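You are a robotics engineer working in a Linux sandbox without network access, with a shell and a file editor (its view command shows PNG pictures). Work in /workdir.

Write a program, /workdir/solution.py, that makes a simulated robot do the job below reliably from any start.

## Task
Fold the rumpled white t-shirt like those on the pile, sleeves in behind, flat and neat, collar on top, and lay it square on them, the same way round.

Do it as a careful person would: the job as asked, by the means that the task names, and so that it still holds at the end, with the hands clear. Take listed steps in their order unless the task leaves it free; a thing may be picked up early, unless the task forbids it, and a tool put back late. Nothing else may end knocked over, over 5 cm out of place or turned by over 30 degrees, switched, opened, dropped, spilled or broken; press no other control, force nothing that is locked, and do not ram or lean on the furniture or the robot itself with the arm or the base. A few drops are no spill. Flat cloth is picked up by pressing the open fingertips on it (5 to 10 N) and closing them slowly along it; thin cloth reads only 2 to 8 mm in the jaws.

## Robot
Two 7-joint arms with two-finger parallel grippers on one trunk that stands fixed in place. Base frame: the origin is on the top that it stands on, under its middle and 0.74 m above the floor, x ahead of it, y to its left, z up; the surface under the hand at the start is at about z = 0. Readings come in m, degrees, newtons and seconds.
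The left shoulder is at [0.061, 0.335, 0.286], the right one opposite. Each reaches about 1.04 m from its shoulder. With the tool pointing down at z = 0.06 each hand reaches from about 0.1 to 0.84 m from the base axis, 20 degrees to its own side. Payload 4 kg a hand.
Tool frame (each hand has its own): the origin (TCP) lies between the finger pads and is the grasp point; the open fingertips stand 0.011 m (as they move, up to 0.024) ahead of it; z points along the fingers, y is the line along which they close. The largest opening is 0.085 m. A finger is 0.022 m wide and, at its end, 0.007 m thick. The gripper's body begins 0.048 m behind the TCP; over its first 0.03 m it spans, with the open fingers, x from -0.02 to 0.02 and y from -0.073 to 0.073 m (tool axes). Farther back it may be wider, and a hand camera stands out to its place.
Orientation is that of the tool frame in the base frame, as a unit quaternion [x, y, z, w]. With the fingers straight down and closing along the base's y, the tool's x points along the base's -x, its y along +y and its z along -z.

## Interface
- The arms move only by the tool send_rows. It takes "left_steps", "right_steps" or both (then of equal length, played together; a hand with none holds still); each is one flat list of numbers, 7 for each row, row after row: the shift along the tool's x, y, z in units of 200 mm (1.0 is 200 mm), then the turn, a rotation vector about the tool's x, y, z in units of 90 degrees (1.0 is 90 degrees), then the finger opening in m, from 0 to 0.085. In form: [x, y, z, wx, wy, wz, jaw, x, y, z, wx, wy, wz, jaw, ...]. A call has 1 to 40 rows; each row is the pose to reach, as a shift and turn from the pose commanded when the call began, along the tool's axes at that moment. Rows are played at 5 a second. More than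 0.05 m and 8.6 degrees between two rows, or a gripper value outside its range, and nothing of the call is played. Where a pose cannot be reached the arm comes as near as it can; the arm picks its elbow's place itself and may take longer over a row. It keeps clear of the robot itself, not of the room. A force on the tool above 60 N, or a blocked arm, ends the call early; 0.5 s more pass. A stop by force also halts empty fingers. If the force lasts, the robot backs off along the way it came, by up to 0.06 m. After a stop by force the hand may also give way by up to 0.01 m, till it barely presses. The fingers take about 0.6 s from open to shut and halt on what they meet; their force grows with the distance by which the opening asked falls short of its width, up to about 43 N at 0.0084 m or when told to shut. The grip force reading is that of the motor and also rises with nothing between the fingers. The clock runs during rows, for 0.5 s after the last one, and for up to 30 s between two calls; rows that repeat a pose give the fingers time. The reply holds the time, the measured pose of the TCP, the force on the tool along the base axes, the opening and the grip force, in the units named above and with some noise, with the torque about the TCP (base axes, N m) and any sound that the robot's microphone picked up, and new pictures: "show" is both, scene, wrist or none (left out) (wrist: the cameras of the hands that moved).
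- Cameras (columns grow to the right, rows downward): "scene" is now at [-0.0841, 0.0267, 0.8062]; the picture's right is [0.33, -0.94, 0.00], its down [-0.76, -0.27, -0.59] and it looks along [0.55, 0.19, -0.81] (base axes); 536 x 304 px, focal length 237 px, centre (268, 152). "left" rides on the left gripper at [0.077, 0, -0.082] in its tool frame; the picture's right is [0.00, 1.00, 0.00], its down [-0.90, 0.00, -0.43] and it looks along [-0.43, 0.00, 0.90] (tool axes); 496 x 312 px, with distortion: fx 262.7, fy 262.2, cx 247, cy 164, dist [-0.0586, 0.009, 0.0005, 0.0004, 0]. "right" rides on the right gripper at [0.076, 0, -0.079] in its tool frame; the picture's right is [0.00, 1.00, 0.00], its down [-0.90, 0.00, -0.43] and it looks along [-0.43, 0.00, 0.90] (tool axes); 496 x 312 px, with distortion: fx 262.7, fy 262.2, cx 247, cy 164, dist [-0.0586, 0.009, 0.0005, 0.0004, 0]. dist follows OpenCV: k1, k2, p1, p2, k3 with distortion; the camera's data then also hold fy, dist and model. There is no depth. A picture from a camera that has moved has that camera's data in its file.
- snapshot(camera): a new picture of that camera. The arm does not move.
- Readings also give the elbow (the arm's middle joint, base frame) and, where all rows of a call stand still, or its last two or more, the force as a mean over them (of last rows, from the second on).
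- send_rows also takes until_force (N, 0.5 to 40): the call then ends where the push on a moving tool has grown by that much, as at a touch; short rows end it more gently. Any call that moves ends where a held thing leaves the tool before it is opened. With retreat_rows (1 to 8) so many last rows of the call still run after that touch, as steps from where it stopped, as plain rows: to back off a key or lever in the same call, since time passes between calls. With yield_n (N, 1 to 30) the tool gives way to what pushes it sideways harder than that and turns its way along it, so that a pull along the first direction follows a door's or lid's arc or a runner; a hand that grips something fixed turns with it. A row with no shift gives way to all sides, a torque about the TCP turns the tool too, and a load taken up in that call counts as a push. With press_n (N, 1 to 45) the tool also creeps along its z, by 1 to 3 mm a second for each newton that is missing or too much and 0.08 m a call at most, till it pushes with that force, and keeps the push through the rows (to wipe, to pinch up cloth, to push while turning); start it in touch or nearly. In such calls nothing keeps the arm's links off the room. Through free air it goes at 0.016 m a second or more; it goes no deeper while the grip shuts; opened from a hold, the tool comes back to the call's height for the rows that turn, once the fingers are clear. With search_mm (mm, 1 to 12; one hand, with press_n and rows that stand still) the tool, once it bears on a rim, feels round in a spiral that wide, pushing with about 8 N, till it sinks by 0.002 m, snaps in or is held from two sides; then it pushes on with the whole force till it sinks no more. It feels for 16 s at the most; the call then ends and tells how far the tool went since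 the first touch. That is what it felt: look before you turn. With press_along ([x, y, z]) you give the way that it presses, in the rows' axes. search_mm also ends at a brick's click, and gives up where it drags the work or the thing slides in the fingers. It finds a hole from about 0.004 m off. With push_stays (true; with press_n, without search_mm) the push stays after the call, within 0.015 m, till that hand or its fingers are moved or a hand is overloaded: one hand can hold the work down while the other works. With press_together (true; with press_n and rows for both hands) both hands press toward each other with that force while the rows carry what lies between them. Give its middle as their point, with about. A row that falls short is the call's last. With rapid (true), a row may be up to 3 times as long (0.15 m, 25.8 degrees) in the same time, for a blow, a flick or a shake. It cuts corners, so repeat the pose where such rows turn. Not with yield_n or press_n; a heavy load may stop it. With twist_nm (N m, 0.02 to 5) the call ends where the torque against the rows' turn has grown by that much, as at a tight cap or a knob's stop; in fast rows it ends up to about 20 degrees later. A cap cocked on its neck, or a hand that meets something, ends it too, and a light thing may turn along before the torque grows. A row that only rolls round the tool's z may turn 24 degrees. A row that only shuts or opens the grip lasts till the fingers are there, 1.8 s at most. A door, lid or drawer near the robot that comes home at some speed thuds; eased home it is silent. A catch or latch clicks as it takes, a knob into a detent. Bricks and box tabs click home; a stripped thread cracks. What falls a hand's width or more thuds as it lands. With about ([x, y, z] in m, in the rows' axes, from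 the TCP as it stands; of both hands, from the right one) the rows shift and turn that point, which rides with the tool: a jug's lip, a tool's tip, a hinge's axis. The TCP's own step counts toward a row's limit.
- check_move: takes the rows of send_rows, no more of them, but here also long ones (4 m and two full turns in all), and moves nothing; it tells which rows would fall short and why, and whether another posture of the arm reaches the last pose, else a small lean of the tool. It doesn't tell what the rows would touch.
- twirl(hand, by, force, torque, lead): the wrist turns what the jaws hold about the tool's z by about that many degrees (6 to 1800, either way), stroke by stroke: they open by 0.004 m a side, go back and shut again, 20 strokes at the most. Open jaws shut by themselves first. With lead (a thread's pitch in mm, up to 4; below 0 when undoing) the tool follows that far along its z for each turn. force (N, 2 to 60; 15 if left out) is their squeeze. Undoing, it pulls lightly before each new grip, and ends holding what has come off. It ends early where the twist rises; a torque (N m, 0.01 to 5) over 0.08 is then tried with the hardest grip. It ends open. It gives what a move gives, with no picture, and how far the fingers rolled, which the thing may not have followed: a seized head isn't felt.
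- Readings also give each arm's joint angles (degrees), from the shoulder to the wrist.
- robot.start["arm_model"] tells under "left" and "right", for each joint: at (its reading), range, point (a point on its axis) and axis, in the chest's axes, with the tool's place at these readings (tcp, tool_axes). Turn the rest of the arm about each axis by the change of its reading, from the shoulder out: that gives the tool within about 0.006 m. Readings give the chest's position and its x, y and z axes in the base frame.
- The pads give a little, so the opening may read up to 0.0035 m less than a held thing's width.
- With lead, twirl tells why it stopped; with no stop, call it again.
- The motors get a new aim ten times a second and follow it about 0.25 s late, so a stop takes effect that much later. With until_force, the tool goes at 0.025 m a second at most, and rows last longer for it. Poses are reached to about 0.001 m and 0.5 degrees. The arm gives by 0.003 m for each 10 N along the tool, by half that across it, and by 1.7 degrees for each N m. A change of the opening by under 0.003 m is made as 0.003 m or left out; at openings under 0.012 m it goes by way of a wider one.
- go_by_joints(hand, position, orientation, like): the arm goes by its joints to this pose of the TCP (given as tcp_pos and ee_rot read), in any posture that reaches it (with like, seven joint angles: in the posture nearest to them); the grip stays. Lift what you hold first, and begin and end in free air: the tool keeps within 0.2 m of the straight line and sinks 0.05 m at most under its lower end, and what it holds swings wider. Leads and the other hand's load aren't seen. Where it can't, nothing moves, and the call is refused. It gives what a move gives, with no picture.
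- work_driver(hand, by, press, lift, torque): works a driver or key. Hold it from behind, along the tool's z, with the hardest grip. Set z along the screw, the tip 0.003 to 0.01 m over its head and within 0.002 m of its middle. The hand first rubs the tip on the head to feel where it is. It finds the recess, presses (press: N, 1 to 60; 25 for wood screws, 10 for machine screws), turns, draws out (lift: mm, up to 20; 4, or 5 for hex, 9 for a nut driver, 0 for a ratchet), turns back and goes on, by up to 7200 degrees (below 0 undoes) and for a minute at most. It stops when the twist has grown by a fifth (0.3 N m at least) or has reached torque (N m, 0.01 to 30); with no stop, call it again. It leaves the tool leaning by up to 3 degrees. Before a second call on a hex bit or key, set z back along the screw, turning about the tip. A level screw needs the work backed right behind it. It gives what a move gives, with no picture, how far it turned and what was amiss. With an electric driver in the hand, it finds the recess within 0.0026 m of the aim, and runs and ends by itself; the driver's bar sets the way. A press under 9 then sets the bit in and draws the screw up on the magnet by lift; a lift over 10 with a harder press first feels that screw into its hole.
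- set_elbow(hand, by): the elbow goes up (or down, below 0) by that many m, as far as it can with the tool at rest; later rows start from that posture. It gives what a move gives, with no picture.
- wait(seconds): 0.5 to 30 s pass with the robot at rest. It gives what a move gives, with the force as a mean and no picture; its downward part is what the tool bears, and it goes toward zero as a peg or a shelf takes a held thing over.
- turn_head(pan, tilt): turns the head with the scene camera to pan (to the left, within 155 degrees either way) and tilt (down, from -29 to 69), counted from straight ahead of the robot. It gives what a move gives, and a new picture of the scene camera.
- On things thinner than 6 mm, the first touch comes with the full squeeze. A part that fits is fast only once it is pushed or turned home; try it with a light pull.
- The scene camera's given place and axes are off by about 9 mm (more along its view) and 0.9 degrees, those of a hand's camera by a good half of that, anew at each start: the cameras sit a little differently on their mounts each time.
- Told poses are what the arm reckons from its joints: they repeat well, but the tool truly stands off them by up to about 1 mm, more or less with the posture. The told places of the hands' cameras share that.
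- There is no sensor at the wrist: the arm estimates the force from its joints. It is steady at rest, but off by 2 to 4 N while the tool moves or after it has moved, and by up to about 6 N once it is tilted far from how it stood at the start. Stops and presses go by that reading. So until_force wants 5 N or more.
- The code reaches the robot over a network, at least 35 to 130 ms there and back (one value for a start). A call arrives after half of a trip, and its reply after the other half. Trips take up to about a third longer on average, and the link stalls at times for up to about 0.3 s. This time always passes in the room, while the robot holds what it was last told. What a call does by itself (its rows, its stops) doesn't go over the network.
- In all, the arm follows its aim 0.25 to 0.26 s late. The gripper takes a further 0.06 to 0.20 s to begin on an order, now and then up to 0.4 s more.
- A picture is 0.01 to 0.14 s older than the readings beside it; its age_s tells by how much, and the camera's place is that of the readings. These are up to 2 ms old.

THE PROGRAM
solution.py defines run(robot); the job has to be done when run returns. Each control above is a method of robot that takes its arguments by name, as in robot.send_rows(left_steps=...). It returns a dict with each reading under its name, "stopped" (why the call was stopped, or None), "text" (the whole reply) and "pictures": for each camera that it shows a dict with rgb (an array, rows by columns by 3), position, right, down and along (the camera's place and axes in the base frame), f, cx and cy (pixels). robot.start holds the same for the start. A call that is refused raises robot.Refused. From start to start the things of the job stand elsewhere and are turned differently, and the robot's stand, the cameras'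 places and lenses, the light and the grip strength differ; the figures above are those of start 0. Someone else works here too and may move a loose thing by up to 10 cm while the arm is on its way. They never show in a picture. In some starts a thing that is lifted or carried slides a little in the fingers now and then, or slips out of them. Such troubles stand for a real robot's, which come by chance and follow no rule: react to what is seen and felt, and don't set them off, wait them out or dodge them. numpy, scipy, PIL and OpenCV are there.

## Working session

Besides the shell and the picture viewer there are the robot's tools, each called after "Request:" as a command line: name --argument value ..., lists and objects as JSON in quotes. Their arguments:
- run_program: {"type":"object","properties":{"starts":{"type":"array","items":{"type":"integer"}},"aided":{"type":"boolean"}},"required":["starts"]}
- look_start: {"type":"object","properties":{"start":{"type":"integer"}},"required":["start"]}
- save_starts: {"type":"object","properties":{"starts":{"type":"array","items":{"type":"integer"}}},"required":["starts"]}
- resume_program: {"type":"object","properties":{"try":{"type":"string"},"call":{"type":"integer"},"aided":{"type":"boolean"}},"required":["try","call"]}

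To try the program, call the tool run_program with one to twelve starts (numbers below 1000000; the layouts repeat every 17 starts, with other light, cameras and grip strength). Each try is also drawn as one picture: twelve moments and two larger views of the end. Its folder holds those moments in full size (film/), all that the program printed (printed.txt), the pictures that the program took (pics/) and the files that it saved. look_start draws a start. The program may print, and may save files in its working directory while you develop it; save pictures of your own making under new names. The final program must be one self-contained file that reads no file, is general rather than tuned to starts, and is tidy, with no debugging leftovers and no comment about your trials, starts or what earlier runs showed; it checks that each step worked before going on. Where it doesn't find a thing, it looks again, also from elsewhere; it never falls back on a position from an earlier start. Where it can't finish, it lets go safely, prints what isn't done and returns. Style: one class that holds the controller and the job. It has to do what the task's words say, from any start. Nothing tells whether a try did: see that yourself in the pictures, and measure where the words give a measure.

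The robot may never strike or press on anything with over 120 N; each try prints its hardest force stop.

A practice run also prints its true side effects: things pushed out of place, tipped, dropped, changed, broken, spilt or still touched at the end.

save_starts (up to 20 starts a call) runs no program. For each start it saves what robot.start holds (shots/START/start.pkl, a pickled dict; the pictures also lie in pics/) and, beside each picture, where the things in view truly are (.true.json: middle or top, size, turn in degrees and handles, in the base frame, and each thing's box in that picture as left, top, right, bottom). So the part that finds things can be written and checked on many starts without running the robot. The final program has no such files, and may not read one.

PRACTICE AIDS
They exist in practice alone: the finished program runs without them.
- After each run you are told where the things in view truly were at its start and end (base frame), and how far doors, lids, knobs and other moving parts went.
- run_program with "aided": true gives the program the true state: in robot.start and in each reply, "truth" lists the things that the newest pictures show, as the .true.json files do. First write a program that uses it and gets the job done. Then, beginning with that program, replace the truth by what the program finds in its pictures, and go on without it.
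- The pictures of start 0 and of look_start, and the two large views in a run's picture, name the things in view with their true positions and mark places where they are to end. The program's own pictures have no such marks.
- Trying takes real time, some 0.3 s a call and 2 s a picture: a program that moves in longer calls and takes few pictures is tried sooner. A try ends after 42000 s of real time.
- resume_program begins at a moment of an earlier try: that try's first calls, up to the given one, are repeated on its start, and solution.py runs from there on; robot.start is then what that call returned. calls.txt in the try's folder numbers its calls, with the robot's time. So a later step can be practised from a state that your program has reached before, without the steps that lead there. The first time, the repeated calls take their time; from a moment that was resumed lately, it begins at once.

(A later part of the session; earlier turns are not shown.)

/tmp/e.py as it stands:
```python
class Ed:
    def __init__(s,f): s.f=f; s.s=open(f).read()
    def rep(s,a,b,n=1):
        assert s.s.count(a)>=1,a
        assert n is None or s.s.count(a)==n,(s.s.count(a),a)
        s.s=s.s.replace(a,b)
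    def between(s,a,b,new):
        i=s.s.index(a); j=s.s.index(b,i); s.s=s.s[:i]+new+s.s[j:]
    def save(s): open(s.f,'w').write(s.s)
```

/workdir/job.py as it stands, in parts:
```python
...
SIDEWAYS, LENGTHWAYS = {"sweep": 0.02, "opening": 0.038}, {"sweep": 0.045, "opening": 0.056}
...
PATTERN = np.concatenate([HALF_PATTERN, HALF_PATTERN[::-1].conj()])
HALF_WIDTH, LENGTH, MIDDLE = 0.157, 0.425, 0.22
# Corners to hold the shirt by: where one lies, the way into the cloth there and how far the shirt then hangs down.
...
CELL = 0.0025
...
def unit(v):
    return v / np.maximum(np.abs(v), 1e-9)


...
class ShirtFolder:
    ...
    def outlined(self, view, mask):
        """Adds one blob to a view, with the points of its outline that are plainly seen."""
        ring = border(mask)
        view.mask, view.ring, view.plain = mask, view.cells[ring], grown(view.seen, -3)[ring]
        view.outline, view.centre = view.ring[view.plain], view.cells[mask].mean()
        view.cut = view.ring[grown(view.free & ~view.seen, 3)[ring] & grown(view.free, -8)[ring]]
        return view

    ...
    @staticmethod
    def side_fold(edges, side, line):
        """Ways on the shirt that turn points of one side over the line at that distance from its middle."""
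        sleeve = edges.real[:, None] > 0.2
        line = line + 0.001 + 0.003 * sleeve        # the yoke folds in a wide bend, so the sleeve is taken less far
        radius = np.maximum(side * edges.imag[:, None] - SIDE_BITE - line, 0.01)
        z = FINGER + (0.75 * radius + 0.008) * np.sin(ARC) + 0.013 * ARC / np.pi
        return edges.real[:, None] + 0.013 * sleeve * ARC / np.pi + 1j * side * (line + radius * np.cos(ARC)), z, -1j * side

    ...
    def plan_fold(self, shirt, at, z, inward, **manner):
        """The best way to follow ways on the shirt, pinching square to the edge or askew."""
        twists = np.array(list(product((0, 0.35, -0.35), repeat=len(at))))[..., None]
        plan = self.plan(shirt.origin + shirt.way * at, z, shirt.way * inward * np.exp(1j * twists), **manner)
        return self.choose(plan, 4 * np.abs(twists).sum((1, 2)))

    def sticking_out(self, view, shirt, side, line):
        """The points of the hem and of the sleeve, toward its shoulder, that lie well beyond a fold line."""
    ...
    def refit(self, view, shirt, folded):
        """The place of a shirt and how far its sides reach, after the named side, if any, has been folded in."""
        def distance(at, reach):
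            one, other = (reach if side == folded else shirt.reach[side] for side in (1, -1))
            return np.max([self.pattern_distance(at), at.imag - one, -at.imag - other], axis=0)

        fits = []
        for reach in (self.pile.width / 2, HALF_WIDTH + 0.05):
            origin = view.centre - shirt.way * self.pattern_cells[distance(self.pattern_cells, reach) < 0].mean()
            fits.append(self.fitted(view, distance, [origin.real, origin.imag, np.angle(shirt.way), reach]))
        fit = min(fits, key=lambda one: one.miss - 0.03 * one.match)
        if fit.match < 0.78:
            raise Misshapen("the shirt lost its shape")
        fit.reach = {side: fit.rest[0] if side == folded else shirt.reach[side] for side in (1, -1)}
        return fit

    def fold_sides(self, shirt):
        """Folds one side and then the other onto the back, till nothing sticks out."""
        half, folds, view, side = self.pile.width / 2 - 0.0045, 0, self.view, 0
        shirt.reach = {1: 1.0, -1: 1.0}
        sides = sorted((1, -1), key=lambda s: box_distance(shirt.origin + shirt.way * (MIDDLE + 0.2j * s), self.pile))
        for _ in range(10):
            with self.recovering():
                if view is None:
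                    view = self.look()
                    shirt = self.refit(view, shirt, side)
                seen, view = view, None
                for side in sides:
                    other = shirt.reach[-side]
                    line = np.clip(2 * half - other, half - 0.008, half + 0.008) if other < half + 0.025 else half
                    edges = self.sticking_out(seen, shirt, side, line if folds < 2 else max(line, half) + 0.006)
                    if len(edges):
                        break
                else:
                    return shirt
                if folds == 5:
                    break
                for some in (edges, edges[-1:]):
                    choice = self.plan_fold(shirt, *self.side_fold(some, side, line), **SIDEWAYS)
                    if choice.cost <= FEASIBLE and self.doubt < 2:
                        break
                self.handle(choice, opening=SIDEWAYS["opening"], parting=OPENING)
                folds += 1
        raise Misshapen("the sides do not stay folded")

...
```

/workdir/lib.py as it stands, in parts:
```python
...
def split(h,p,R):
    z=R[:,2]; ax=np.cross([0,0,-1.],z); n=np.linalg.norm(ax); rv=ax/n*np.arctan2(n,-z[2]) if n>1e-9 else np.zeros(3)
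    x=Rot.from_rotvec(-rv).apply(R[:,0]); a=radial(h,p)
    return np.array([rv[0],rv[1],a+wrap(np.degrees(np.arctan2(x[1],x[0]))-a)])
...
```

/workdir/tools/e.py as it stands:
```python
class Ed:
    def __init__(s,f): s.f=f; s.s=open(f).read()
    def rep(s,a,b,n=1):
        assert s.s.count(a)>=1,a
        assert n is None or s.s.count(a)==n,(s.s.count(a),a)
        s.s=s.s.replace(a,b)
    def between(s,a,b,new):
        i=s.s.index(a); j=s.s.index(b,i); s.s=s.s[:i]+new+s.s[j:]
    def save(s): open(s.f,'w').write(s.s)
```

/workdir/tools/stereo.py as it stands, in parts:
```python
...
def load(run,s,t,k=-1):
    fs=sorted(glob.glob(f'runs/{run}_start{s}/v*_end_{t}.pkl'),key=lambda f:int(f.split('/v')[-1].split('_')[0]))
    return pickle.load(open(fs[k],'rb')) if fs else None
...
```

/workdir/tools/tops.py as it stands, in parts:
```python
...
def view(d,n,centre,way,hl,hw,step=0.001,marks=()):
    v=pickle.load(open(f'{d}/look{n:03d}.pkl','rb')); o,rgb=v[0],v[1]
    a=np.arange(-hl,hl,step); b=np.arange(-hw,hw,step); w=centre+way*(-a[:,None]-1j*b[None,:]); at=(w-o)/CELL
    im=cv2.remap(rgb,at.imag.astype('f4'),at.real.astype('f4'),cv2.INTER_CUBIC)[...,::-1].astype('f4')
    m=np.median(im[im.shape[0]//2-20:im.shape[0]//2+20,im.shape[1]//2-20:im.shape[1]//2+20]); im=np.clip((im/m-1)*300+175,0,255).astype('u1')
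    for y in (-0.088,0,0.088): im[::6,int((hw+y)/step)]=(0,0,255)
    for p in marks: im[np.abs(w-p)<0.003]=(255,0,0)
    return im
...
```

```bash
cd /workdir && ls -t tools | head -20; cat dev.py | head -150; sed -n 1226,1262p job.py
```

```text
smooth.py
collars.py
lines.py
tops.py
lays.py
sides.py
halves.py
carries.py
stereo.py
ends.py
build.py
last.sh
setv.sh
crop.py
__pycache__
mock.py
places.py
pk.py
pinches.py
loads.py
import sys,os,time,pickle,inspect,traceback
from job import *
import job
def draw(j,view,fit=None,dist=None,pts=(),half=0.33,txt='',centre=None):
    im=(view.rgb*(0.35+0.65*view.seen[...,None])).astype('u1')
    if fit is not None:
        loc=(view.cells-fit.origin)/fit.way
        d=dist(loc,*fit.rest); im[np.abs(d)<0.0013]=(255,0,0)
    for h in pts: im[np.abs(view.cells-h)<0.005]=(0,0,255)
    c=((view.centre if centre is None else centre)-view.cells[0,0])/CELL; n=int(half/CELL)
    im=cv2.getRectSubPix(im,(2*n,2*n),(float(round(c.imag)),float(round(c.real))))[::-1,::-1].copy()
    cv2.putText(im,txt,(2,12),0,0.4,(255,255,0),1); return im
def c2(z): return f'({z.real:.3f},{z.imag:.3f})'
def deg(w): return int(round(np.degrees(np.angle(w))))
def callers(n=4):
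    f=sys._getframe(1); out=[]
    while f and len(out)<n:
        if f.f_code.co_filename.endswith('job.py') and not f.f_code.co_name.startswith('<'): out.append(f.f_code.co_name)
        f=f.f_back
    return out
class Logged:
    def __init__(s,r,dev): s.r,s.dev,s.start,s.Refused,s.n=r,dev,r.start,r.Refused,0
    def __getattr__(s,name):
        def f(**k):
            t=time.time(); s.n+=1
            try: n=getattr(s.r,name)(**k)
            except s.Refused as e: print('  REFUSED',name,e,np.round(k.get('position',[]),2),np.round(k.get('like',[]))); raise
            if name=='check_move':
                if 'every row' not in n['text']: print('  CHECK',n['text'][:300])
                return n
            rows=max([len(v)//7 for a,v in k.items() if a.endswith('_steps')]+[0])
            l=f"[{s.n}] t={n['time_s']:.1f} real={time.time()-t:.0f} {name if name!='send_rows' else rows} {'<'.join(callers())}"+(f" STOP={n['stopped']}" if n['stopped'] else '')
            for h in HANDS:
                if h+'_steps' in k or k.get('hand')==h:
                    l+=f"\n     {h[0]} {np.round(n[h+'_tcp_pos'],3).tolist()} F{n[h+'_contact_force']} w{n[h+'_grip_width']} g{n[h+'_grip_force']} q{np.round(n[h+'_joint angles']).astype(int).tolist()}"
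                    if 'like' in k and np.abs(np.array(k['like'])-n[h+'_joint angles']).max()>5: l+=f" UNLIKE {np.round(k['like']).astype(int).tolist()}"
            for x in n['text'].split('\n'):
                if 'reach' in x or 'sound' in x.lower() or 'left the' in x: l+='\n   !! '+x
            print(l); s.last=n
            if s.dev.budget and n['time_s']>s.dev.budget or time.time()-s.dev.t0>s.dev.real_budget: raise TimeoutError
            return n
        return f
class Dev(ShirtFolder):
    fault=0; patting=offing=False; dry=False; strict=False; mock=False; fake=None; budget=None; real_budget=1e9; shape='D'; face=1; pic=0; save=True
    def __init__(s,robot):
        s.t0=time.time(); super().__init__(Logged(robot,s)); s.costs=[]
    def keep(s,tag,im):
        s.pic+=1
        if s.save: cv2.imwrite(f'v{s.pic:02d}_{tag}.png',im[...,::-1])
    def truth(s):
        for t in s.now.get('truth') or []:
            if 'white' in t['name']: print('   TRUE',{k:v for k,v in t.items() if k not in('name','box')})
    def find_table(s):
        super().find_table(); print('edges',[(deg(n),round(float(d),3),bool(w)) for n,d,w in s.edges])
    def refine_edges(s,*a):
        old=list(s.edges); super().refine_edges(*a)
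        if any(abs(x[1]-y[1])>0.011 for x,y in zip(old,s.edges)): print('edges',[(deg(n),round(float(d),3),bool(w)) for n,d,w in s.edges])
    def box_in_view(s,*a):
        b=super().box_in_view(*a); who=callers(2)
        print('box' if s.loaded else 'pilebox',who,b and f'{c2(b.centre)} {deg(b.way)} {b.length:.3f}x{b.width:.3f} z {a[2]:.3f} fill {b.fill:.2f}',[(t['centre'],t['yaw']) for t in s.now.get('truth') or [] if 'yaw' in t])
        if b and s.loaded and s.save and not s.dry:
            s.truth(); s.dump(); s.shoot('on'); s.keep('load',draw(s,s.view,SimpleNamespace(origin=0,way=1,rest=[]),lambda at:box_distance(at,s.pile),half=0.2))
        return b
    def measure_pile(s,c):
        r=super().measure_pile(c); b=s.pile
        if r: print(f'pile {c2(b.centre)} {deg(b.way)} {b.length:.3f}x{b.width:.3f} top {b.top:.3f}')
        return r
    def feel_pile(s):
        t=s.pile.top; super().feel_pile(); print(f'FELT {t:.3f} -> {s.pile.top:.4f}')
    def calibrate(s,h,t):
        super().calibrate(h,t); print('CALIB',h,np.round(s.camera_shifts.get(h,[9]),4))
    def dump(s):
        v=s.view; pickle.dump((v.cells[0,0],v.rgb.astype('u1'),np.packbits(v.mask),np.packbits(v.seen),np.packbits(v.ink),np.packbits(v.free)),open(f'look{s.robot.n:03d}.pkl','wb'))
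    def slide_pile(s,goal,*a):
        print('SLIDE',c2(s.pile.centre),'->',c2(goal),'loaded',s.loaded); r=super().slide_pile(goal,*a); print('SLID',r,c2(s.pile.centre),deg(s.pile.way)); return r
    def approach(s,ch,o):
        if o>0.08: print('PUSH',ch.hands,f'cost {ch.cost:.1f}',[(c2(place(p)),int(np.degrees(dot(place(p[4:]),1j*ch.inward[0])))) for p in ch.poses[0][[1,3]]])
        super().approach(ch,o)
    def insist_on(s,f,l):
        print('FAULTS',callers(1)[0],' '.join(f'{k}{v:.2f}' for k,v in f.items()))
        if s.dry:
            if s.fault and 'overhang' in f: s.fault-=1; raise Misshapen('mock')
            return
        if 'overhang' in f and s.save:
            pile=s.pile; local=(s.view.cells[s.view.mask]-pile.centre)/pile.way
            print('OVERHANG',np.round(np.array([np.percentile(p,[0.3,99.7]) for p in (local.real,local.imag)])*[-1,1]+CELL-np.array([[pile.length],[pile.width]])/2,3).tolist())
            with s.recovering():
                h=list(s.now['pictures'])[0]; keep=s.view; out=unit(pile.centre-BASE[h])
                off=min((0.17j*out,-0.17j*out),key=lambda o:abs(pile.centre+o-0.35))
                s.watch(pile.centre+off,0.33,[h]); s.shoot('obl'); s.view=keep
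        super().insist_on(f,l)
    def packet(s,*a):
        b=super().packet(*a); s.last_packet=b; return b
    def plan_carrying(s,p,centre,way,level):
        s.carry_args=(centre,np.broadcast_to(way,len(centre)),level); return super().plan_carrying(p,centre,way,level)
    def carry(s,p,ch):
        print('CARRY',f'bite {s.packet_grips(p)[1]:.3f}'); super().carry(p,ch)
    def run(s):
        super().run(); print('FINISHED'); s.truth()
        while s.loaded and not s.dry:
            s.inspect()
            if not s.offing or time.time()-s.t0>s.real_budget-3000: break
            print('not good enough: again'); s.fold_and_stack(); print('FINISHED'); s.truth()
    def look(s,*a):
        v=super().look(*a); print('LOOK',c2(v.centre),f'area {v.mask.sum()*CELL**2:.3f} cut {len(v.cut)}'); s.truth(); s.view=v
        if s.save and not s.dry: s.dump()
        return v
    def flaws(s,v,sh):
        r=super().flaws(v,sh); t=f'flat m{sh.match:.2f} e{sh.miss*1e3:.1f} '+' '.join(f'{k[:3]}{x:.1f}' for k,x in r.items()); print(t,c2(sh.origin),deg(sh.way))
        if 'shape' not in r: s.keep('flat',draw(s,v,sh,s.pattern_distance,txt=t))
        return r
    def recognise(s,v):
        s.fit=f=super().recognise(v); print(f'crease m{f.match:.2f} e{f.miss*1e3:.1f}',np.round(f.rest,2)); return f
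    def plan_laying(s,v,pairs,wanted):
        f=s.fit; t=' '.join(p.name+('-up' if dot(p.front,p.inward)>0 else '-down') for p in pairs); print('pairs',t)
        if pairs: s.keep('pair',draw(s,v,f,lambda at,a,d:s.creased_distance(at,np.exp(1j*a),d),[h for p in pairs for h in p.held],txt=f'm{f.match:.2f} '+t))
        s.pairs=pairs; r=super().plan_laying(v,pairs,wanted)
        if r: print('laid by',r.name,'drag',r.drag,'cost',r.cost.round(1),'best folding place cost',s.folding_places[2].min().round(2))
        return r
    def refit(s,v,sh,side):
        f=super().refit(v,sh,side); t=f'sides {f.reach[1]:.3f} {f.reach[-1]:.3f} m{f.match:.2f} {deg(f.way/sh.way)} {c2((f.origin-sh.origin)/sh.way)}'; print(t,c2(f.origin))
        s.keep('side',draw(s,v,f,lambda at,a:np.max([s.pattern_distance(at),at.imag-f.reach[1],-at.imag-f.reach[-1]],axis=0),txt=t)); return f
    def box_round(s,v,m,*a):
        b=super().box_round(v,m,*a); who=callers(1)[0]
        if who in('packet',):
            t=f'{b.length:.3f}x{b.width:.3f} fill {b.fill:.2f}'; print('packet',t,c2(b.centre),deg(b.way))
            s.keep(who,draw(s,v,SimpleNamespace(origin=0,way=1,rest=[]),lambda at:box_distance(at,b),txt=t,centre=b.centre))
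        return b
    def inspect(s):
        s.pile_has_moved(); c=s.pile.centre; h=min(HANDS,key=lambda h:abs(place(s.pose_of(h))-c)); out=unit(c-BASE[h])
        for i,(off,z) in enumerate(((0,0.3),(0.2j,0.3),(-0.2j,0.3))):
            with s.recovering():
                if s.room(c+off*out,False)>-0.15: s.watch(c+off*out,z,[h]); s.shoot(f'side{i}')
        with s.recovering():
            e=pose(c-out*0.3,0.17,np.angle(out),out*np.radians(72),0.085); q=s.follow(h,s.posture(h,e),np.array([e,e]))[-1]
            if s.strain(h,q,e)[0]<6: s.travel({h:q,OTHER[h]:s.parking(OTHER[h],q[None],c)[0]}); s.move({h:[s.pose_of(h)]},'wrist'); s.shoot('low')
            s.watch(c,0.42,[h])
    def shoot(s,tag):
        for h in s.now['pictures']: p=s.picture(h); s.keep('end_'+tag,np.asarray(p['rgb'])); pickle.dump((p,vars(s.pile)),open(f'v{s.pic:02d}_end_{tag}.pkl','wb'))
    def top_view(s,cam,cells,*a,**k):
        v=super().top_view(cam,cells,*a,**k)
        if s.dry and s.fake and cam!='scene' and not {'find_pile','measure_pile','box_in_view','check_walls','calibrate'}&set(callers()):
            v.cloth,v.ink=s.fake(cells); v.rgb[v.cloth]=220
        return v
    def holds(s,h):
        return (s.jaw[h]==0) if s.dry else super().holds(h)
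    def still_there(s,*a):
        r=super().still_there(*a)
        if not r: print('   not there!')
        return r or s.dry
        self.handle(choice)
        self.last_seen = origin[choice.index] - 0.14 * way[choice.index]

    def folding_cost(self, origin, way, drags=DRAGS[:3]):
        """How hard the hardest fold is for a shirt face down at each of the places, and how hard all that is left."""
        def cost_of(ways, keys, **manner):
            at, z, across = ways
            turn = way[:, None, None]
            return self.plan(origin[:, None, None] + turn * at[:, keys], z[:, keys], turn * across, **manner).cost

        line, options = self.pile.width / 2, []
        sides = [cost_of(self.side_fold(np.array([0.035 + HALF_WIDTH * 1j * side, 0.305 + 0.24j * side]), side, line),
                         [0, 2, -1], **SIDEWAYS) for side in (1, -1)]
        for drag in drags:
            ways = self.half_fold(LENGTH - 0.015 + np.array([1j, -1j]) * (line - 0.019), 0, drag)
            costs = np.array([*sides, cost_of(ways, [0, 1, 4, -1], leans=FINE_LEANS - 0.06j, **LENGTHWAYS)])
            some, stacking = costs.max(0) <= 1.5 * FEASIBLE, np.full(len(origin), 2 * FEASIBLE)
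            if some.any():
                stacking[some] = self.dragging_cost(origin[some], way[some], drag)
            hardest = np.maximum(costs.max(0), 0.75 * stacking)
            options.append((hardest, costs.sum(0) + stacking + over(hardest, 0.6 * FEASIBLE, 1.6)))
        return np.min(options, axis=0)

    def dragging_cost(self, origin, way, drag):
        """The cost of drawing strips at these places along and of getting them, folded in half, onto the pile."""
        origin, way = np.broadcast_arrays(origin + drag * way, way)
        ahead = box_distance(origin + way * (LENGTH + np.array([[-0.09j], [0], [0.09j]])), self.pile).min(0)
        centre = origin + way * (LENGTH / 4 - LAG)
        cost = self.stacking_cost(centre, -way) - self.places_for_pile()[1][0] + 20 * drag
        cost += (drag > 0) * (over(0.02, ahead, 0.008) + self.crowding(centre, way, rim_of(self.pile), 0.01))
        return np.minimum(cost, 2 * FEASIBLE)

    def shirt_points(self):
        points = grid(MIDDLE, 0.3, 0.05).ravel()
        return np.concatenate([points[self.pattern_distance(points) < 0], PATTERN, np.linspace(-0.14j, 0.14j, 6) - 0.015])

    def places_to_lay(self, name):
```

```bash
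cd /workdir && cat tools/lines.py; python3 tools/lines.py 033 | tail -50
```

```text
import sys,glob,re,cv2,numpy as np,pickle
sys.path.insert(0,'/workdir')
from job import *
def local(d,n,o,w):
    v=pickle.load(open(f'{d}/look{n:03d}.pkl','rb')); N=v[1].shape[0]
    mask=np.unpackbits(v[2])[:N*N].reshape(N,N)>0; i,j=np.nonzero(mask)
    return (v[0]+CELL*(i+1j*j)-o)/w
R=[]
for run in sys.argv[1:]:
  for d in sorted(glob.glob(f'runs/{run}_start*')):
    L=open(d+'/log.txt').read().split('\n'); n=0; pend=None
    for i,l in enumerate(L):
        m=re.match(r'\[(\d+)\]',l)
        if m: n=int(m[1])
        if l.startswith('LOOK'): look=n
        if l.startswith('flat'): p=l.split(); w=np.exp(1j*np.radians(int(p[-1]))); o=complex(*eval(p[-2])); k=0; pend=None
        if l.startswith('HANDLE fold_sides'):
            h=eval(l[l.index('{'):]); P=sorted([((complex(*eval(v[0]))-o)/w,(complex(*eval(v[2]))-o)/w,v[1],v[4],hand) for hand,v in h.items()],key=lambda t:t[0].real); pend=(P,look); done=False; W={}
        if re.match(r'\[\d+\].* move<go<pinch<handle',l) and pend:
            W.update({x.split()[0]:float(re.search(r' w(\S+)',x)[1]) for x in L[i+1:i+3] if x.startswith('     ')})
        if re.match(r'\[\d+\].* move<handle<fold_sides',l): done=True
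        if l.startswith('sides') and pend and done:
            P,before=pend; pend=None; k+=1
            if k>2 or len(P)<2: continue
            side=np.sign(P[0][0].imag); a=local(d,look,o,w); b=local(d,before,o,w)
            ext=lambda a,x0,x1,s: np.percentile(s*a.imag[(a.real>x0)&(a.real<x1)],99)+0.001 if ((a.real>x0)&(a.real<x1)).sum()>20 else np.nan
            tip=ext(b,0.22,0.40,side); aim=[side*(p[0].imag+p[1].imag)/2 for p in P]
            shift=[-(ext(a,x0,x1,-side)-ext(b,x0,x1,-side)) for x0,x1 in((0.02,0.1),(0.25,0.36))]
            r=[int(run),int(d[-3:]),k,side,tip,P[1][0].real,aim[0],aim[1],ext(a,0.02,0.08,side),ext(a,0.17,0.23,side),ext(a,0.29,0.33,side),ext(a,0.37,0.40,side),shift[1],W.get(P[1][4][0],0)]
            R.append(r)
            if run=='033': print(r[1],k,int(side),'tip %.3f at %.3f | aim %.3f %.3f | got hem %.3f mid %.3f arm %.3f top %.3f | other %.3f w %.4f'%tuple(r[4:]),P[1][2:4])
R=np.array(R); np.save('view/lines.npy',R)
for run in set(R[:,0]):
  for k in (1,2):
    for lo,hi in((0,0.195),(0.195,0.22),(0.22,1)):
        m=(R[:,0]==run)&(R[:,2]==k)&(R[:,4]>lo)&(R[:,4]<=hi)
        if m.any(): e=R[m][:,[8,9,10,11]]-R[m][:,[6,6,7,7]]; print(int(run),k,lo,m.sum(),'got-aim',np.round(np.nanmean(e,0)*1e3,1),'sd',np.round(np.nanstd(e,0)*1e3,1))
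510 1 -1 tip 0.187 at 0.339 | aim 0.090 0.091 | got hem 0.095 mid 0.088 arm 0.084 top 0.086 | other -0.001 w 0.0054 (0, 0)
510 2 1 tip 0.189 at 0.313 | aim 0.084 0.094 | got hem 0.090 mid 0.091 arm 0.092 top 0.095 | other -0.002 w 0.0031 (21, 10)
511 1 1 tip 0.168 at 0.356 | aim 0.088 0.093 | got hem 0.092 mid 0.096 arm 0.098 top 0.102 | other -0.001 w 0.0065 (21, 0)
511 2 -1 tip 0.200 at 0.305 | aim 0.082 0.079 | got hem 0.083 mid 0.077 arm 0.076 top 0.075 | other -0.003 w 0.0058 (0, 0)
513 1 -1 tip 0.197 at 0.324 | aim 0.088 0.093 | got hem 0.090 mid 0.089 arm 0.087 top 0.091 | other 0.000 w 0.0060 (0, 0)
513 2 1 tip 0.195 at 0.319 | aim 0.086 0.089 | got hem 0.082 mid 0.082 arm 0.083 top 0.086 | other -0.002 w 0.0036 (0, 0)
514 1 -1 tip 0.188 at 0.337 | aim 0.090 0.092 | got hem 0.095 mid 0.103 arm 0.103 top 0.110 | other -0.002 w 0.0024 (0, 0)
514 2 1 tip 0.212 at 0.324 | aim 0.091 0.084 | got hem 0.095 mid 0.091 arm 0.090 top 0.088 | other 0.000 w 0.0020 (10, 10)
514 1 -1 tip 0.213 at 0.314 | aim 0.092 0.097 | got hem 0.094 mid 0.092 arm 0.091 top 0.098 | other -0.002 w 0.0028 (0, 0)
514 2 1 tip 0.205 at 0.321 | aim 0.090 0.090 | got hem 0.091 mid 0.094 arm 0.094 top 0.091 | other 0.002 w 0.0044 (21, 0)
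515 1 -1 tip 0.187 at 0.281 | aim 0.086 0.089 | got hem 0.086 mid 0.091 arm 0.094 top 0.096 | other -0.002 w 0.0032 (0, 0)
515 2 1 tip 0.196 at 0.320 | aim 0.086 0.080 | got hem 0.094 mid 0.083 arm 0.076 top 0.067 | other -0.003 w 0.0036 (10, 0)
515 1 -1 tip 0.197 at 0.321 | aim 0.087 0.091 | got hem 0.086 mid 0.090 arm 0.090 top 0.090 | other -0.003 w 0.0032 (0, 0)
515 2 1 tip 0.199 at 0.318 | aim 0.084 0.083 | got hem 0.082 mid 0.080 arm 0.076 top 0.075 | other -0.000 w 0.0052 (10, 0)
516 1 1 tip 0.195 at 0.321 | aim 0.090 0.091 | got hem 0.094 mid 0.090 arm 0.090 top 0.093 | other -0.001 w 0.0032 (10, 0)
516 2 -1 tip 0.205 at 0.327 | aim 0.083 0.089 | got hem 0.083 mid 0.083 arm 0.085 top 0.089 | other -0.004 w 0.0048 (0, 0)
517 1 -1 tip 0.195 at 0.329 | aim 0.088 0.092 | got hem 0.086 mid 0.084 arm 0.085 top 0.092 | other -0.002 w 0.0037 (10, 10)
517 2 1 tip 0.203 at 0.313 | aim 0.089 0.090 | got hem 0.093 mid 0.094 arm 0.091 top 0.088 | other -0.004 w 0.0043 (0, 0)
518 1 -1 tip 0.182 at 0.316 | aim 0.088 0.092 | got hem 0.085 mid 0.091 arm 0.088 top 0.092 | other -0.001 w 0.0029 (0, 0)
518 2 1 tip 0.227 at 0.324 | aim 0.088 0.087 | got hem 0.093 mid 0.085 arm 0.083 top 0.080 | other -0.001 w 0.0032 (0, 0)
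518 1 -1 tip 0.219 at 0.315 | aim 0.088 0.091 | got hem 0.090 mid 0.090 arm 0.091 top 0.095 | other -0.002 w 0.0048 (0, 0)
518 2 1 tip 0.201 at 0.327 | aim 0.085 0.086 | got hem 0.089 mid 0.090 arm 0.091 top 0.093 | other -0.002 w 0.0019 (0, 0)
520 1 -1 tip 0.183 at 0.313 | aim 0.088 0.089 | got hem 0.094 mid 0.095 arm 0.091 top 0.095 | other -0.006 w 0.0060 (0, 0)
520 2 1 tip 0.227 at 0.307 | aim 0.076 0.085 | got hem 0.073 mid 0.078 arm 0.078 top 0.079 | other 0.000 w 0.0027 (10, 10)
522 1 -1 tip 0.191 at 0.330 | aim 0.090 0.093 | got hem 0.094 mid 0.087 arm 0.084 top 0.088 | other -0.001 w 0.0056 (0, 0)
522 2 1 tip 0.177 at 0.315 | aim 0.081 0.094 | got hem 0.083 mid 0.084 arm 0.088 top 0.097 | other -0.000 w 0.0048 (21, 0)
523 1 -1 tip 0.220 at 0.313 | aim 0.091 0.095 | got hem 0.046 mid 0.078 arm 0.097 top 0.113 | other 0.000 w 0.0020 (0, 0)
523 2 1 tip 0.226 at 0.313 | aim 0.102 0.095 | got hem 0.105 mid 0.094 arm 0.086 top 0.084 | other -0.005 w 0.0036 (21, 0)
523 1 -1 tip 0.192 at 0.323 | aim 0.090 0.092 | got hem 0.092 mid 0.091 arm 0.091 top 0.096 | other -0.001 w 0.0024 (0, 0)
523 2 1 tip 0.203 at 0.311 | aim 0.087 0.090 | got hem 0.085 mid 0.081 arm 0.080 top 0.077 | other -0.003 w 0.0048 (21, 0)
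523 1 -1 tip 0.190 at 0.338 | aim 0.090 0.094 | got hem 0.088 mid 0.092 arm 0.092 top 0.098 | other -0.001 w 0.0048 (0, 0)
523 2 1 tip 0.192 at 0.308 | aim 0.092 0.090 | got hem 0.091 mid 0.087 arm 0.081 top 0.078 | other -0.002 w 0.0044 (21, 0)
526 1 -1 tip 0.197 at 0.316 | aim 0.086 0.087 | got hem 0.085 mid 0.092 arm 0.091 top 0.083 | other -0.002 w 0.0023 (10, 10)
526 1 -1 tip 0.202 at 0.293 | aim 0.085 0.086 | got hem 0.084 mid 0.091 arm 0.093 top 0.089 | other 0.000 w 0.0023 (0, 0)
526 2 1 tip 0.159 at 0.351 | aim 0.085 0.081 | got hem 0.083 mid 0.087 arm 0.087 top 0.082 | other -0.002 w 0.0035 (0, 0)
33 1 0 10 got-aim [ 1.9  3.  -0.7  3.9] sd [3.3 5.  5.9 6.5]
33 1 0.195 8 got-aim [-4.5  0.6 -0.1  2.5] sd [15.4  5.5  4.4  6.2]
33 2 0 5 got-aim [ 0.1  0.3 -3.2 -1.7] sd [3.7 4.6 5.2 5.3]
33 2 0.195 9 got-aim [ 1.8 -0.4 -1.2 -3.1] sd [3.1 4.  5.6 7. ]
33 2 0.22 3 got-aim [ 2.  -2.9 -6.6 -7.9] sd [3.3 4.4 2.4 2.3]
```

```bash
cd /workdir && cat > /tmp/ed1.py <<'EOF'
import sys; sys.path.insert(0,'tools')
from e import Ed
e=Ed('job.py')
e.rep('''    def side_fold(edges, side, line):
        """Ways on the shirt that turn points of one side over the line at that distance from its middle."""
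        sleeve = edges.real[:, None] > 0.2
        line = line + 0.001 + 0.003 * sleeve        # the yoke folds in a wide bend, so the sleeve is taken less far
''','''    def side_fold(edges, side, line, second=False):
        """Ways on the shirt that turn points of one side over the line at that distance from its middle."""
        sleeve = edges.real[:, None] > 0.2
        line = line + 0.001 + (0.008 if second else 0.003) * sleeve     # the bend of the yoke takes up cloth
''')
e.rep('''        fit.reach = {side: fit.rest[0] if side == folded else shirt.reach[side] for side in (1, -1)}
        return fit
''','''        if abs(fit.origin - shirt.origin) < 0.012 and abs(np.angle(fit.way / shirt.way)) < 0.05:
            fit.origin, fit.way = shirt.origin, shirt.way
        fit.reach = {side: fit.rest[0] if side == folded else shirt.reach[side] for side in (1, -1)}
        return fit

    @staticmethod
    def toward_neck(view, shirt):
        """The way from the middle of a flat shirt's hem to its neck, whose notch shows in the outline."""
        local, misses = (view.outline - shirt.origin) / shirt.way, {}
        for across in np.linspace(-0.02, 0.02, 41):
            near = local[(local.real > 0.36) & (np.abs(local.imag - across) < 0.095)] - 1j * across
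            if len(near) < 60:
                return shirt.way
            miss = near.real - np.interp(np.abs(near.imag), NECK.imag, NECK.real)
            misses[across] = np.std(miss - np.polyval(np.polyfit(near.imag, miss, 1), near.imag)) + 0.03 * abs(across)
        return shirt.way * unit(LENGTH + 0.8j * min(misses, key=misses.get))
''')
e.rep('''HALF_WIDTH, LENGTH, MIDDLE''','''NECK = np.array([0.41 + 0.025j, 0.425 + 0.058j, 0.411 + 0.07j, 0.387 + 0.128j])
HALF_WIDTH, LENGTH, MIDDLE''')
e.rep('''        half, folds, view, side = self.pile.width / 2 - 0.0045, 0, self.view, 0
        shirt.reach = {1: 1.0, -1: 1.0}
''','''        line, folds, view, side = self.pile.width / 2 - 0.0045, 0, self.view, 0
        shirt.way, shirt.reach = self.toward_neck(view, shirt), {1: 1.0, -1: 1.0}
''')
e.rep('''                    other = shirt.reach[-side]
                    line = np.clip(2 * half - other, half - 0.008, half + 0.008) if other < half + 0.025 else half
                    edges = self.sticking_out(seen, shirt, side, line if folds < 2 else max(line, half) + 0.006)
''','''                    edges = self.sticking_out(seen, shirt, side, line + 0.008 * (folds > 1))
''')
e.rep('''self.plan_fold(shirt, *self.side_fold(some, side, line), **SIDEWAYS)''','''self.plan_fold(shirt, *self.side_fold(some, side, line, folds > 0), **SIDEWAYS)''')
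e.save()
EOF
python3 /tmp/ed1.py; grep -a -m3 "TRUE" runs/031_start*/log.txt | head -5; ls runs | sed 's/_.*//' | uniq -c | tail -8
```

```text
      1 026
      1 027
      1 028
      1 029
      1 030
      1 031
      1 032
     12 033
```

```bash
cd /workdir && ls runs | sed 's/_.*//' | uniq -c | tr '\n' ' '; grep -l "TRUE" runs/0[12]*/log.txt | sed 's/_.*//' | uniq -c; grep -a -m2 -A1 "^LOOK" runs/025_start*/log.txt | head -6 | cut -c1-600
```

```text
      1 003      12 004       1 005       1 006      12 007       1 008       1 009      12 010      12 011       6 012      12 013      12 014       1 015       1 016      12 017      12 018      12 019      12 020      12 021      12 022       1 023       1 024       1 025       1 026       1 027       1 028       1 029       1 030       1 031       1 032      12 033      12 runs/010
     11 runs/011
     12 runs/014
     12 runs/017
     12 runs/018
     12 runs/019
     12 runs/020
     12 runs/021
     12 runs/022
      1 runs/023
      1 runs/024
LOOK (0.360,0.188) area 0.034 cut 0
packet 0.198x0.180 fill 0.92 (0.359,0.189) 52
```

```bash
cd /workdir && sed -i 's/abs(fit.origin - shirt.origin) < 0.012 and abs(np.angle(fit.way \/ shirt.way)) < 0.05:/abs(fit.origin - shirt.origin) < 0.014 and abs(np.angle(fit.way \/ shirt.way)) < 0.065:/' job.py; f=$(ls -d runs/022_start* | head -1); grep -a -B1 -A3 "^flat m" $f/log.txt | head -12 | cut -c1-700; ls $f | grep look | head -3
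```

```text
   TRUE {'centre': [0.186, 0.13, 0.024], 'corners': [[0.232, 0.251, 0.012], [0.082, 0.107, 0.011], [0.163, 0.015, 0.002], [0.3, 0.174, 0.027]], 'top_z': 0.068, 'own_corners': [[0.21, 0.149, 0.001], [0.185, 0.151, 0.001], [0.151, 0.089, 0.001], [0.167, 0.21, 0.007]], 'lies_open': 0.23, 'neck': [0.211, 0.075, 0.01]}
flat m0.32 e11.9 shainf (-0.096,0.298) -11
crease m0.49 e8.5 [ 1.38 -0.01]
pairs 
HANDLE draw_out cost 0.1 total -6.3 {'left': ['(0.188,0.056)', 0, '(0.582,0.078)', 69, 0]}
--
   TRUE {'centre': [0.085, -0.078, 0.029], 'corners': [[-0.029, -0.065, 0.008], [0.007, -0.161, 0.01], [0.193, -0.109, 0.002], [0.101, 0.031, 0.002]], 'top_z': 0.097, 'own_corners': [[0.111, 0.003, 0.002], [0.034, -0.063, 0.002], [-0.028, -0.104, 0.007], [0.118, -0.126, 0.001]], 'lies_open': 0.2, 'neck': [0.048, -0.119, 0.028]}
flat m0.26 e12.1 shainf (-0.118,0.191) -37
crease m0.59 e8.8 [ 1.69 -0.  ]
pairs 
HANDLE draw_out cost 2.0 total -4.5 {'left': ['(0.107,-0.003)', 21, '(0.390,0.260)', 1, 0]}
--
look024.pkl
look048.pkl
look064.pkl
```

```bash
cd /workdir && cat > tools/necks.py <<'EOF'
import sys,glob,re,cv2,numpy as np,pickle
sys.path.insert(0,'/workdir')
from job import *
R=[]
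for run in sys.argv[1:]:
  for d in sorted(glob.glob(f'runs/{run}_start*')):
    L=open(d+'/log.txt').read().split('\n'); n=0; T=None
    for l in L:
        m=re.match(r'\[(\d+)\]',l)
        if m: n=int(m[1])
        if l.startswith('LOOK'): look=n; T=None
        if l.startswith('   TRUE'): T=eval(l[8:])
        if l.startswith('flat') and 'shainf' not in l and T and 'neck' in T:
            p=l.split(); w=np.exp(1j*np.radians(int(p[-1]))); o=complex(*eval(p[-2]))
            try: v=pickle.load(open(f'{d}/look{look:03d}.pkl','rb'))
            except Exception: continue
            N=v[1].shape[0]; u=lambda b:np.unpackbits(b)[:N*N].reshape(N,N)>0; i,j=np.indices((N,N))
            view=SimpleNamespace(cells=v[0]+CELL*(i+1j*j),seen=u(v[3]),free=u(v[3])); ShirtFolder.outlined(None,view,u(v[2]))
            sh=SimpleNamespace(origin=o,way=w); w2=ShirtFolder.toward_neck(view,sh); neck=complex(*T['neck'][:2])
            R.append((((neck-o)/w).imag,((neck-o)/w2).imag,np.angle(w2/w)*LENGTH))
R=np.array(R); R=R[np.abs(R[:,0])<0.04]; print(len(R),'sd before/after',R[:,:2].std(0).round(4),'max',np.abs(R[:,:2]).max(0).round(4),'r',np.corrcoef(R[:,0],R[:,2])[0,1].round(2),'unchanged',(R[:,2]==0).mean())
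print(np.polyfit(R[:,2],R[:,0],1))
EOF
python3 tools/necks.py 018 019 020 021 022
```

```text
175 sd before/after [0.0083 0.0058] max [0.0236 0.0277] r 0.73 unchanged 0.16
[1.13703657 0.00125906]
```

```bash
cd /workdir && cp job.py /tmp/job_keep.py && for v in "0.0 60" "0.015 60" "0.06 60" "0.03 40" "0.015 40"; do set -- $v; sed "s/+ 0.03 \* abs(across)/+ $1 * abs(across)/; s/if len(near) < 60:/if len(near) < $2:/; s/LENGTH + 0.8j \* min/LENGTH + 0.9j * min/" /tmp/job_keep.py > job.py; echo $v; python3 tools/necks.py 018 019 020 021 022; done; cp /tmp/job_keep.py job.py
```

```text
0.0 60
175 sd before/after [0.0083 0.0062] max [0.0236 0.0369] r 0.68 unchanged 0.09142857142857143
[0.8166566 0.001367 ]
0.015 60
175 sd before/after [0.0083 0.006 ] max [0.0236 0.0321] r 0.7 unchanged 0.12
[0.88375775 0.00139047]
0.06 60
175 sd before/after [0.0083 0.0056] max [0.0236 0.0267] r 0.75 unchanged 0.2571428571428571
[1.15958803 0.00119691]
0.03 40
175 sd before/after [0.0083 0.0056] max [0.0236 0.0288] r 0.74 unchanged 0.13714285714285715
[1.0096565  0.00136234]
0.015 40
175 sd before/after [0.0083 0.0058] max [0.0236 0.0321] r 0.72 unchanged 0.09714285714285714
[0.88732769 0.00147973]
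```

```bash
cd /workdir && sed -i 's/+ 0.03 \* abs(across)/+ 0.04 * abs(across)/; s/if len(near) < 60:/if len(near) < 45:/; s/LENGTH + 0.8j \* min/LENGTH + 1j * min/' job.py && python3 tools/necks.py 018 019 020 021 022 && python3 tools/collars.py 033 PC && python3 -c "
import cv2; im=cv2.imread('view/s.png'); print(im.shape)"
```

```text
175 sd before/after [0.0083 0.0056] max [0.0236 0.0289] r 0.75 unchanged 0.18285714285714286
[0.95432238 0.00133308]
(501, 1764, 3)
```

View /workdir/view/s.png

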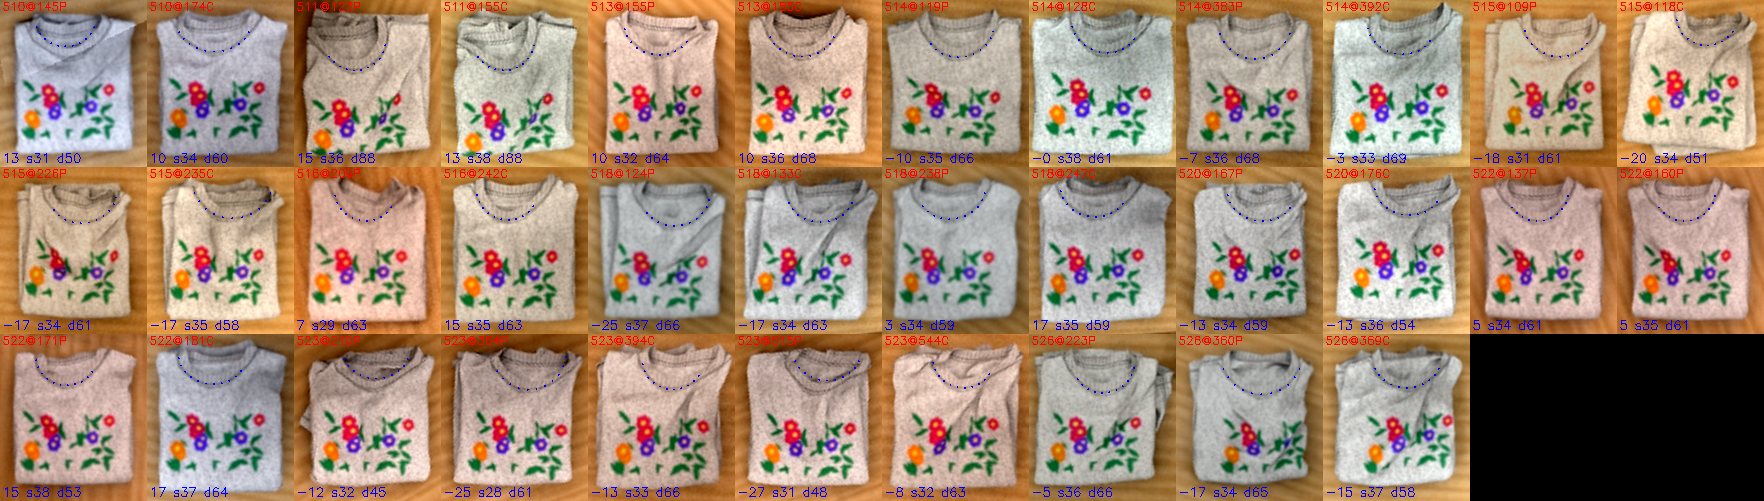

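```bash
cd /workdir && sed -n 586,672p job.py; sed -n 806,822p job.py; grep -a -n "pilebox" runs/033_start510/log.txt | head -5; ls runs/033_start510/pics | head -30 | tr '\n' ' '
```

```text
    def hiders(self, camera):
        """Balls that stand for the parts of the robot that a camera may see."""
        balls = [STAND[STAND[:, 2] < 0.6] + [0, 0, 0, 0.008]]
        for hand in HANDS:
            p = self.pose_of(hand)
            x, z = tool_axes(p)
            joints = [vector(BASE[hand], SHOULDER_Z), np.array(self.now[hand + "_elbow"]), p[:3] - HAND * z]
            links = [np.linspace(a, b, 10) for a, b in zip(joints, joints[1:])]
            if hand == camera:
                y, width = np.cross(z, x), self.now[hand + "_grip_width"]
                balls += [[[*(p[:3] + side * y * (width / 2 + out) + ahead * z), radius]] for side in (1, -1)
                          for ahead, out, radius in ((0.012, 0.004, 0.017), (-0.005, 0.007, 0.019),
                                                     (-0.022, 0.012, 0.022), (-0.04, 0.018, 0.026))]
            else:
                links += [np.linspace(joints[2], p[:3] - 0.03 * z, 8), [p[:3] + 0.06 * x - 0.1 * z]]
            balls += [np.c_[link, np.full(len(link), 0.068)] for link in links]
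        return np.concatenate(balls)

    def picture(self, camera):
        """The newest picture of a camera, with the camera's place corrected."""
        picture, (right, down) = self.now["pictures"][camera], self.camera_shifts.get(camera, (0, 0))
        return {**picture, "position": np.dot([1, right, down], [picture[name] for name in ("position", "right", "down")])}

    @staticmethod
    def flattened(picture, cells, z):
        """A picture as it maps onto a level plane, and where it reaches."""
        rays = vector(cells, z) - picture["position"]
        depth = np.maximum(rays @ picture["along"], 1e-3)
        x, y = rays @ picture["right"] / depth, rays @ picture["down"] / depth
        k1, k2, p1, p2, k3 = picture.get("dist", np.zeros(5))
        r2 = np.minimum(x * x + y * y, 2.5)
        gain = 1 + r2 * (k1 + r2 * (k2 + r2 * k3))
        u = picture["cx"] + picture["f"] * (x * gain + 2 * p1 * x * y + p2 * (r2 + 2 * x * x))
        v = picture["cy"] + picture.get("fy", picture["f"]) * (y * gain + p1 * (r2 + 2 * y * y) + 2 * p2 * x * y)
        rows, columns = picture["rgb"].shape[:2]
        inside = (u > 1) & (u < columns - 2) & (v > 1) & (v < rows - 2)
        rgb = cv2.remap(np.asarray(picture["rgb"]), u.astype("f4"), v.astype("f4"), cv2.INTER_LINEAR)
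        return rgb.astype("f4"), inside

    def top_view(self, camera, cells, z=0.004, with_pile=True, bare=True):
        """The newest picture of a camera as seen from above, sorted into table (sampled where bare), cloth and print."""
        picture = self.picture(camera)
        rgb, seen = self.flattened(picture, cells, z)
        eye, balls = np.asarray(picture["position"]), self.hiders(camera)
        rays = vector(cells[1::3, 1::3], z) - eye
        along = (rays / np.linalg.norm(rays, axis=-1, keepdims=True)) @ (balls[:, :3] - eye).T
        hidden = ((along > 0) & (((balls[:, :3] - eye) ** 2).sum(1) - along ** 2 < balls[:, 3] ** 2)).any(-1)
        seen &= cv2.resize(hidden.astype("f4"), cells.shape) < 0.3
        if camera != "scene" and eye[2] > 0.35:
            self.refine_edges(picture, cells, seen)
        free = self.room(cells, with_pile) > 0.01 if self.edges else np.abs(cells) < 0.35
        off_pile = np.ones(cells.shape)
        if self.pile and with_pile:
            off_pile = box_distance(cells + (place(eye) - cells) * self.pile.top / eye[2], self.pile)
        on_pile, seen = seen & (off_pile < -0.012), seen & (off_pile > 0.008)
        logs = np.log(cv2.GaussianBlur(rgb, (0, 0), 0.7) + 4)
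        tint = logs[..., 0] - logs[..., 2] + 1.5j * (logs[..., 1] - (logs[..., 0] + logs[..., 2]) / 2)
        table = seen & free & bare if (seen & free & bare).any() else np.ones_like(seen)
        table = table & (np.abs(tint.real - np.percentile(tint.real[table], 80)) < 0.1)
        tint = tint - np.median(tint.real[table]) - 1j * np.median(tint.imag[table])
        tint[(rgb[..., 0] > 250) & (rgb[..., 2] < 242) & (np.abs(tint.real + 0.175) < 0.175) & (tint.imag > -0.05)] = 0
        tint[rgb.min(-1) > 245] = WHITE
        seen &= (logs.max(-1) > np.median(logs.max(-1)[table]) - 1.3) | ~free
        off_line = np.abs(tint - np.clip(tint.real / WHITE.real, -0.2, 1.25) * WHITE)
        return SimpleNamespace(cells=cells, rgb=rgb, tint=tint, free=free, visible=seen, seen=seen & free,
                               cloth=np.abs(tint) > 0.21, ink=off_line > 0.17, vacated=on_pile & (np.abs(tint) < 0.12),
                               slant=np.where(seen, np.abs(cells - place(eye)) / eye[2], 9))

    @staticmethod
    def merged(views):
        """One top view that has each cell from the picture that sees it best."""
        best = np.argmin([view.slant for view in views], axis=0)
        rows, columns = np.indices(best.shape)
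        return SimpleNamespace(**{name: np.array([vars(view)[name] for view in views])[best, rows, columns]
                                  for name in vars(views[0])})

    @staticmethod
    def blobs(view, least=0.004):
        """The masks of the pieces of cloth in a top view, largest first."""
        cell = abs(view.cells[1, 0] - view.cells[0, 0])
        mask = grown(grown(grown(view.cloth & view.seen, -1), 3), -2)
        labels, count = ndimage.label(ndimage.binary_fill_holes(mask))
        masks = [labels == i + 1 for i in range(count)]
        masks = [m for m in masks if m.sum() * cell ** 2 > least and grown(m, -round(0.022 / cell)).any()]
        return sorted(masks, key=lambda m: -m.sum())

                    self.calibrate(hand, self.last_seen)

    @staticmethod
    def box_round(view, mask, way=None):
        """The rectangle round a blob; its length runs the nearest to a given way."""
        points = view.cells[border(mask)]
        _, size, angle = cv2.minAreaRect(np.c_[points.real, points.imag].astype("f4"))
        along = np.exp(1j * np.radians(angle + (90 if size[1] > size[0] else 0)))
        along *= 1j ** np.round(np.angle((way or along) / along) / (np.pi / 2))
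        slants = np.angle(((np.roll(points, 24) - points) / along) ** 4) / 4
        along *= np.exp(1j * np.append(slants[np.abs(slants) < 0.17], 0).mean())
        local = view.cells[mask] / along
        ends = [np.percentile(part, [0.5, 99.5]) for part in (local.real, local.imag)]
        length, width = (np.ptp(end) + 2 * CELL for end in ends)
        return SimpleNamespace(centre=along * complex(ends[0].mean(), ends[1].mean()), way=along,
                               length=length, width=width, fill=mask.sum() * CELL ** 2 / (size[0] * size[1]))

25:pilebox ['pile_in_view', 'measure_pile'] (0.502,0.670) 136 0.219x0.185 z 0.035 fill 0.93 []
34:pilebox ['pile_in_view', 'measure_pile'] (0.501,0.670) 137 0.219x0.185 z 0.036 fill 0.93 []
68:pilebox ['pile_has_moved', 'survey'] (0.503,0.670) -44 0.218x0.185 z 0.036 fill 0.94 []
84:pilebox ['pile_in_view', 'survey'] (0.504,0.669) 136 0.220x0.186 z 0.034 fill 0.93 []
321:pilebox ['pile_has_moved', 'stack'] (0.503,0.670) -44 0.220x0.186 z 0.034 fill 0.94 []
000_left.json 000_left.png 000_right.json 000_right.png 000_scene.json 000_scene.png 001_scene.json 001_scene.png 002_scene.json 002_scene.png 003_scene.json 003_scene.png 004_scene.json 004_scene.png 005_scene.json 005_scene.png 010_left.json 010_left.png 011_scene.json 011_scene.png 012_scene.json 012_scene.png 013_scene.json 013_scene.png 015_left.json 015_left.png 018_left.json 018_left.png 020_left.json 020_left.png 
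```

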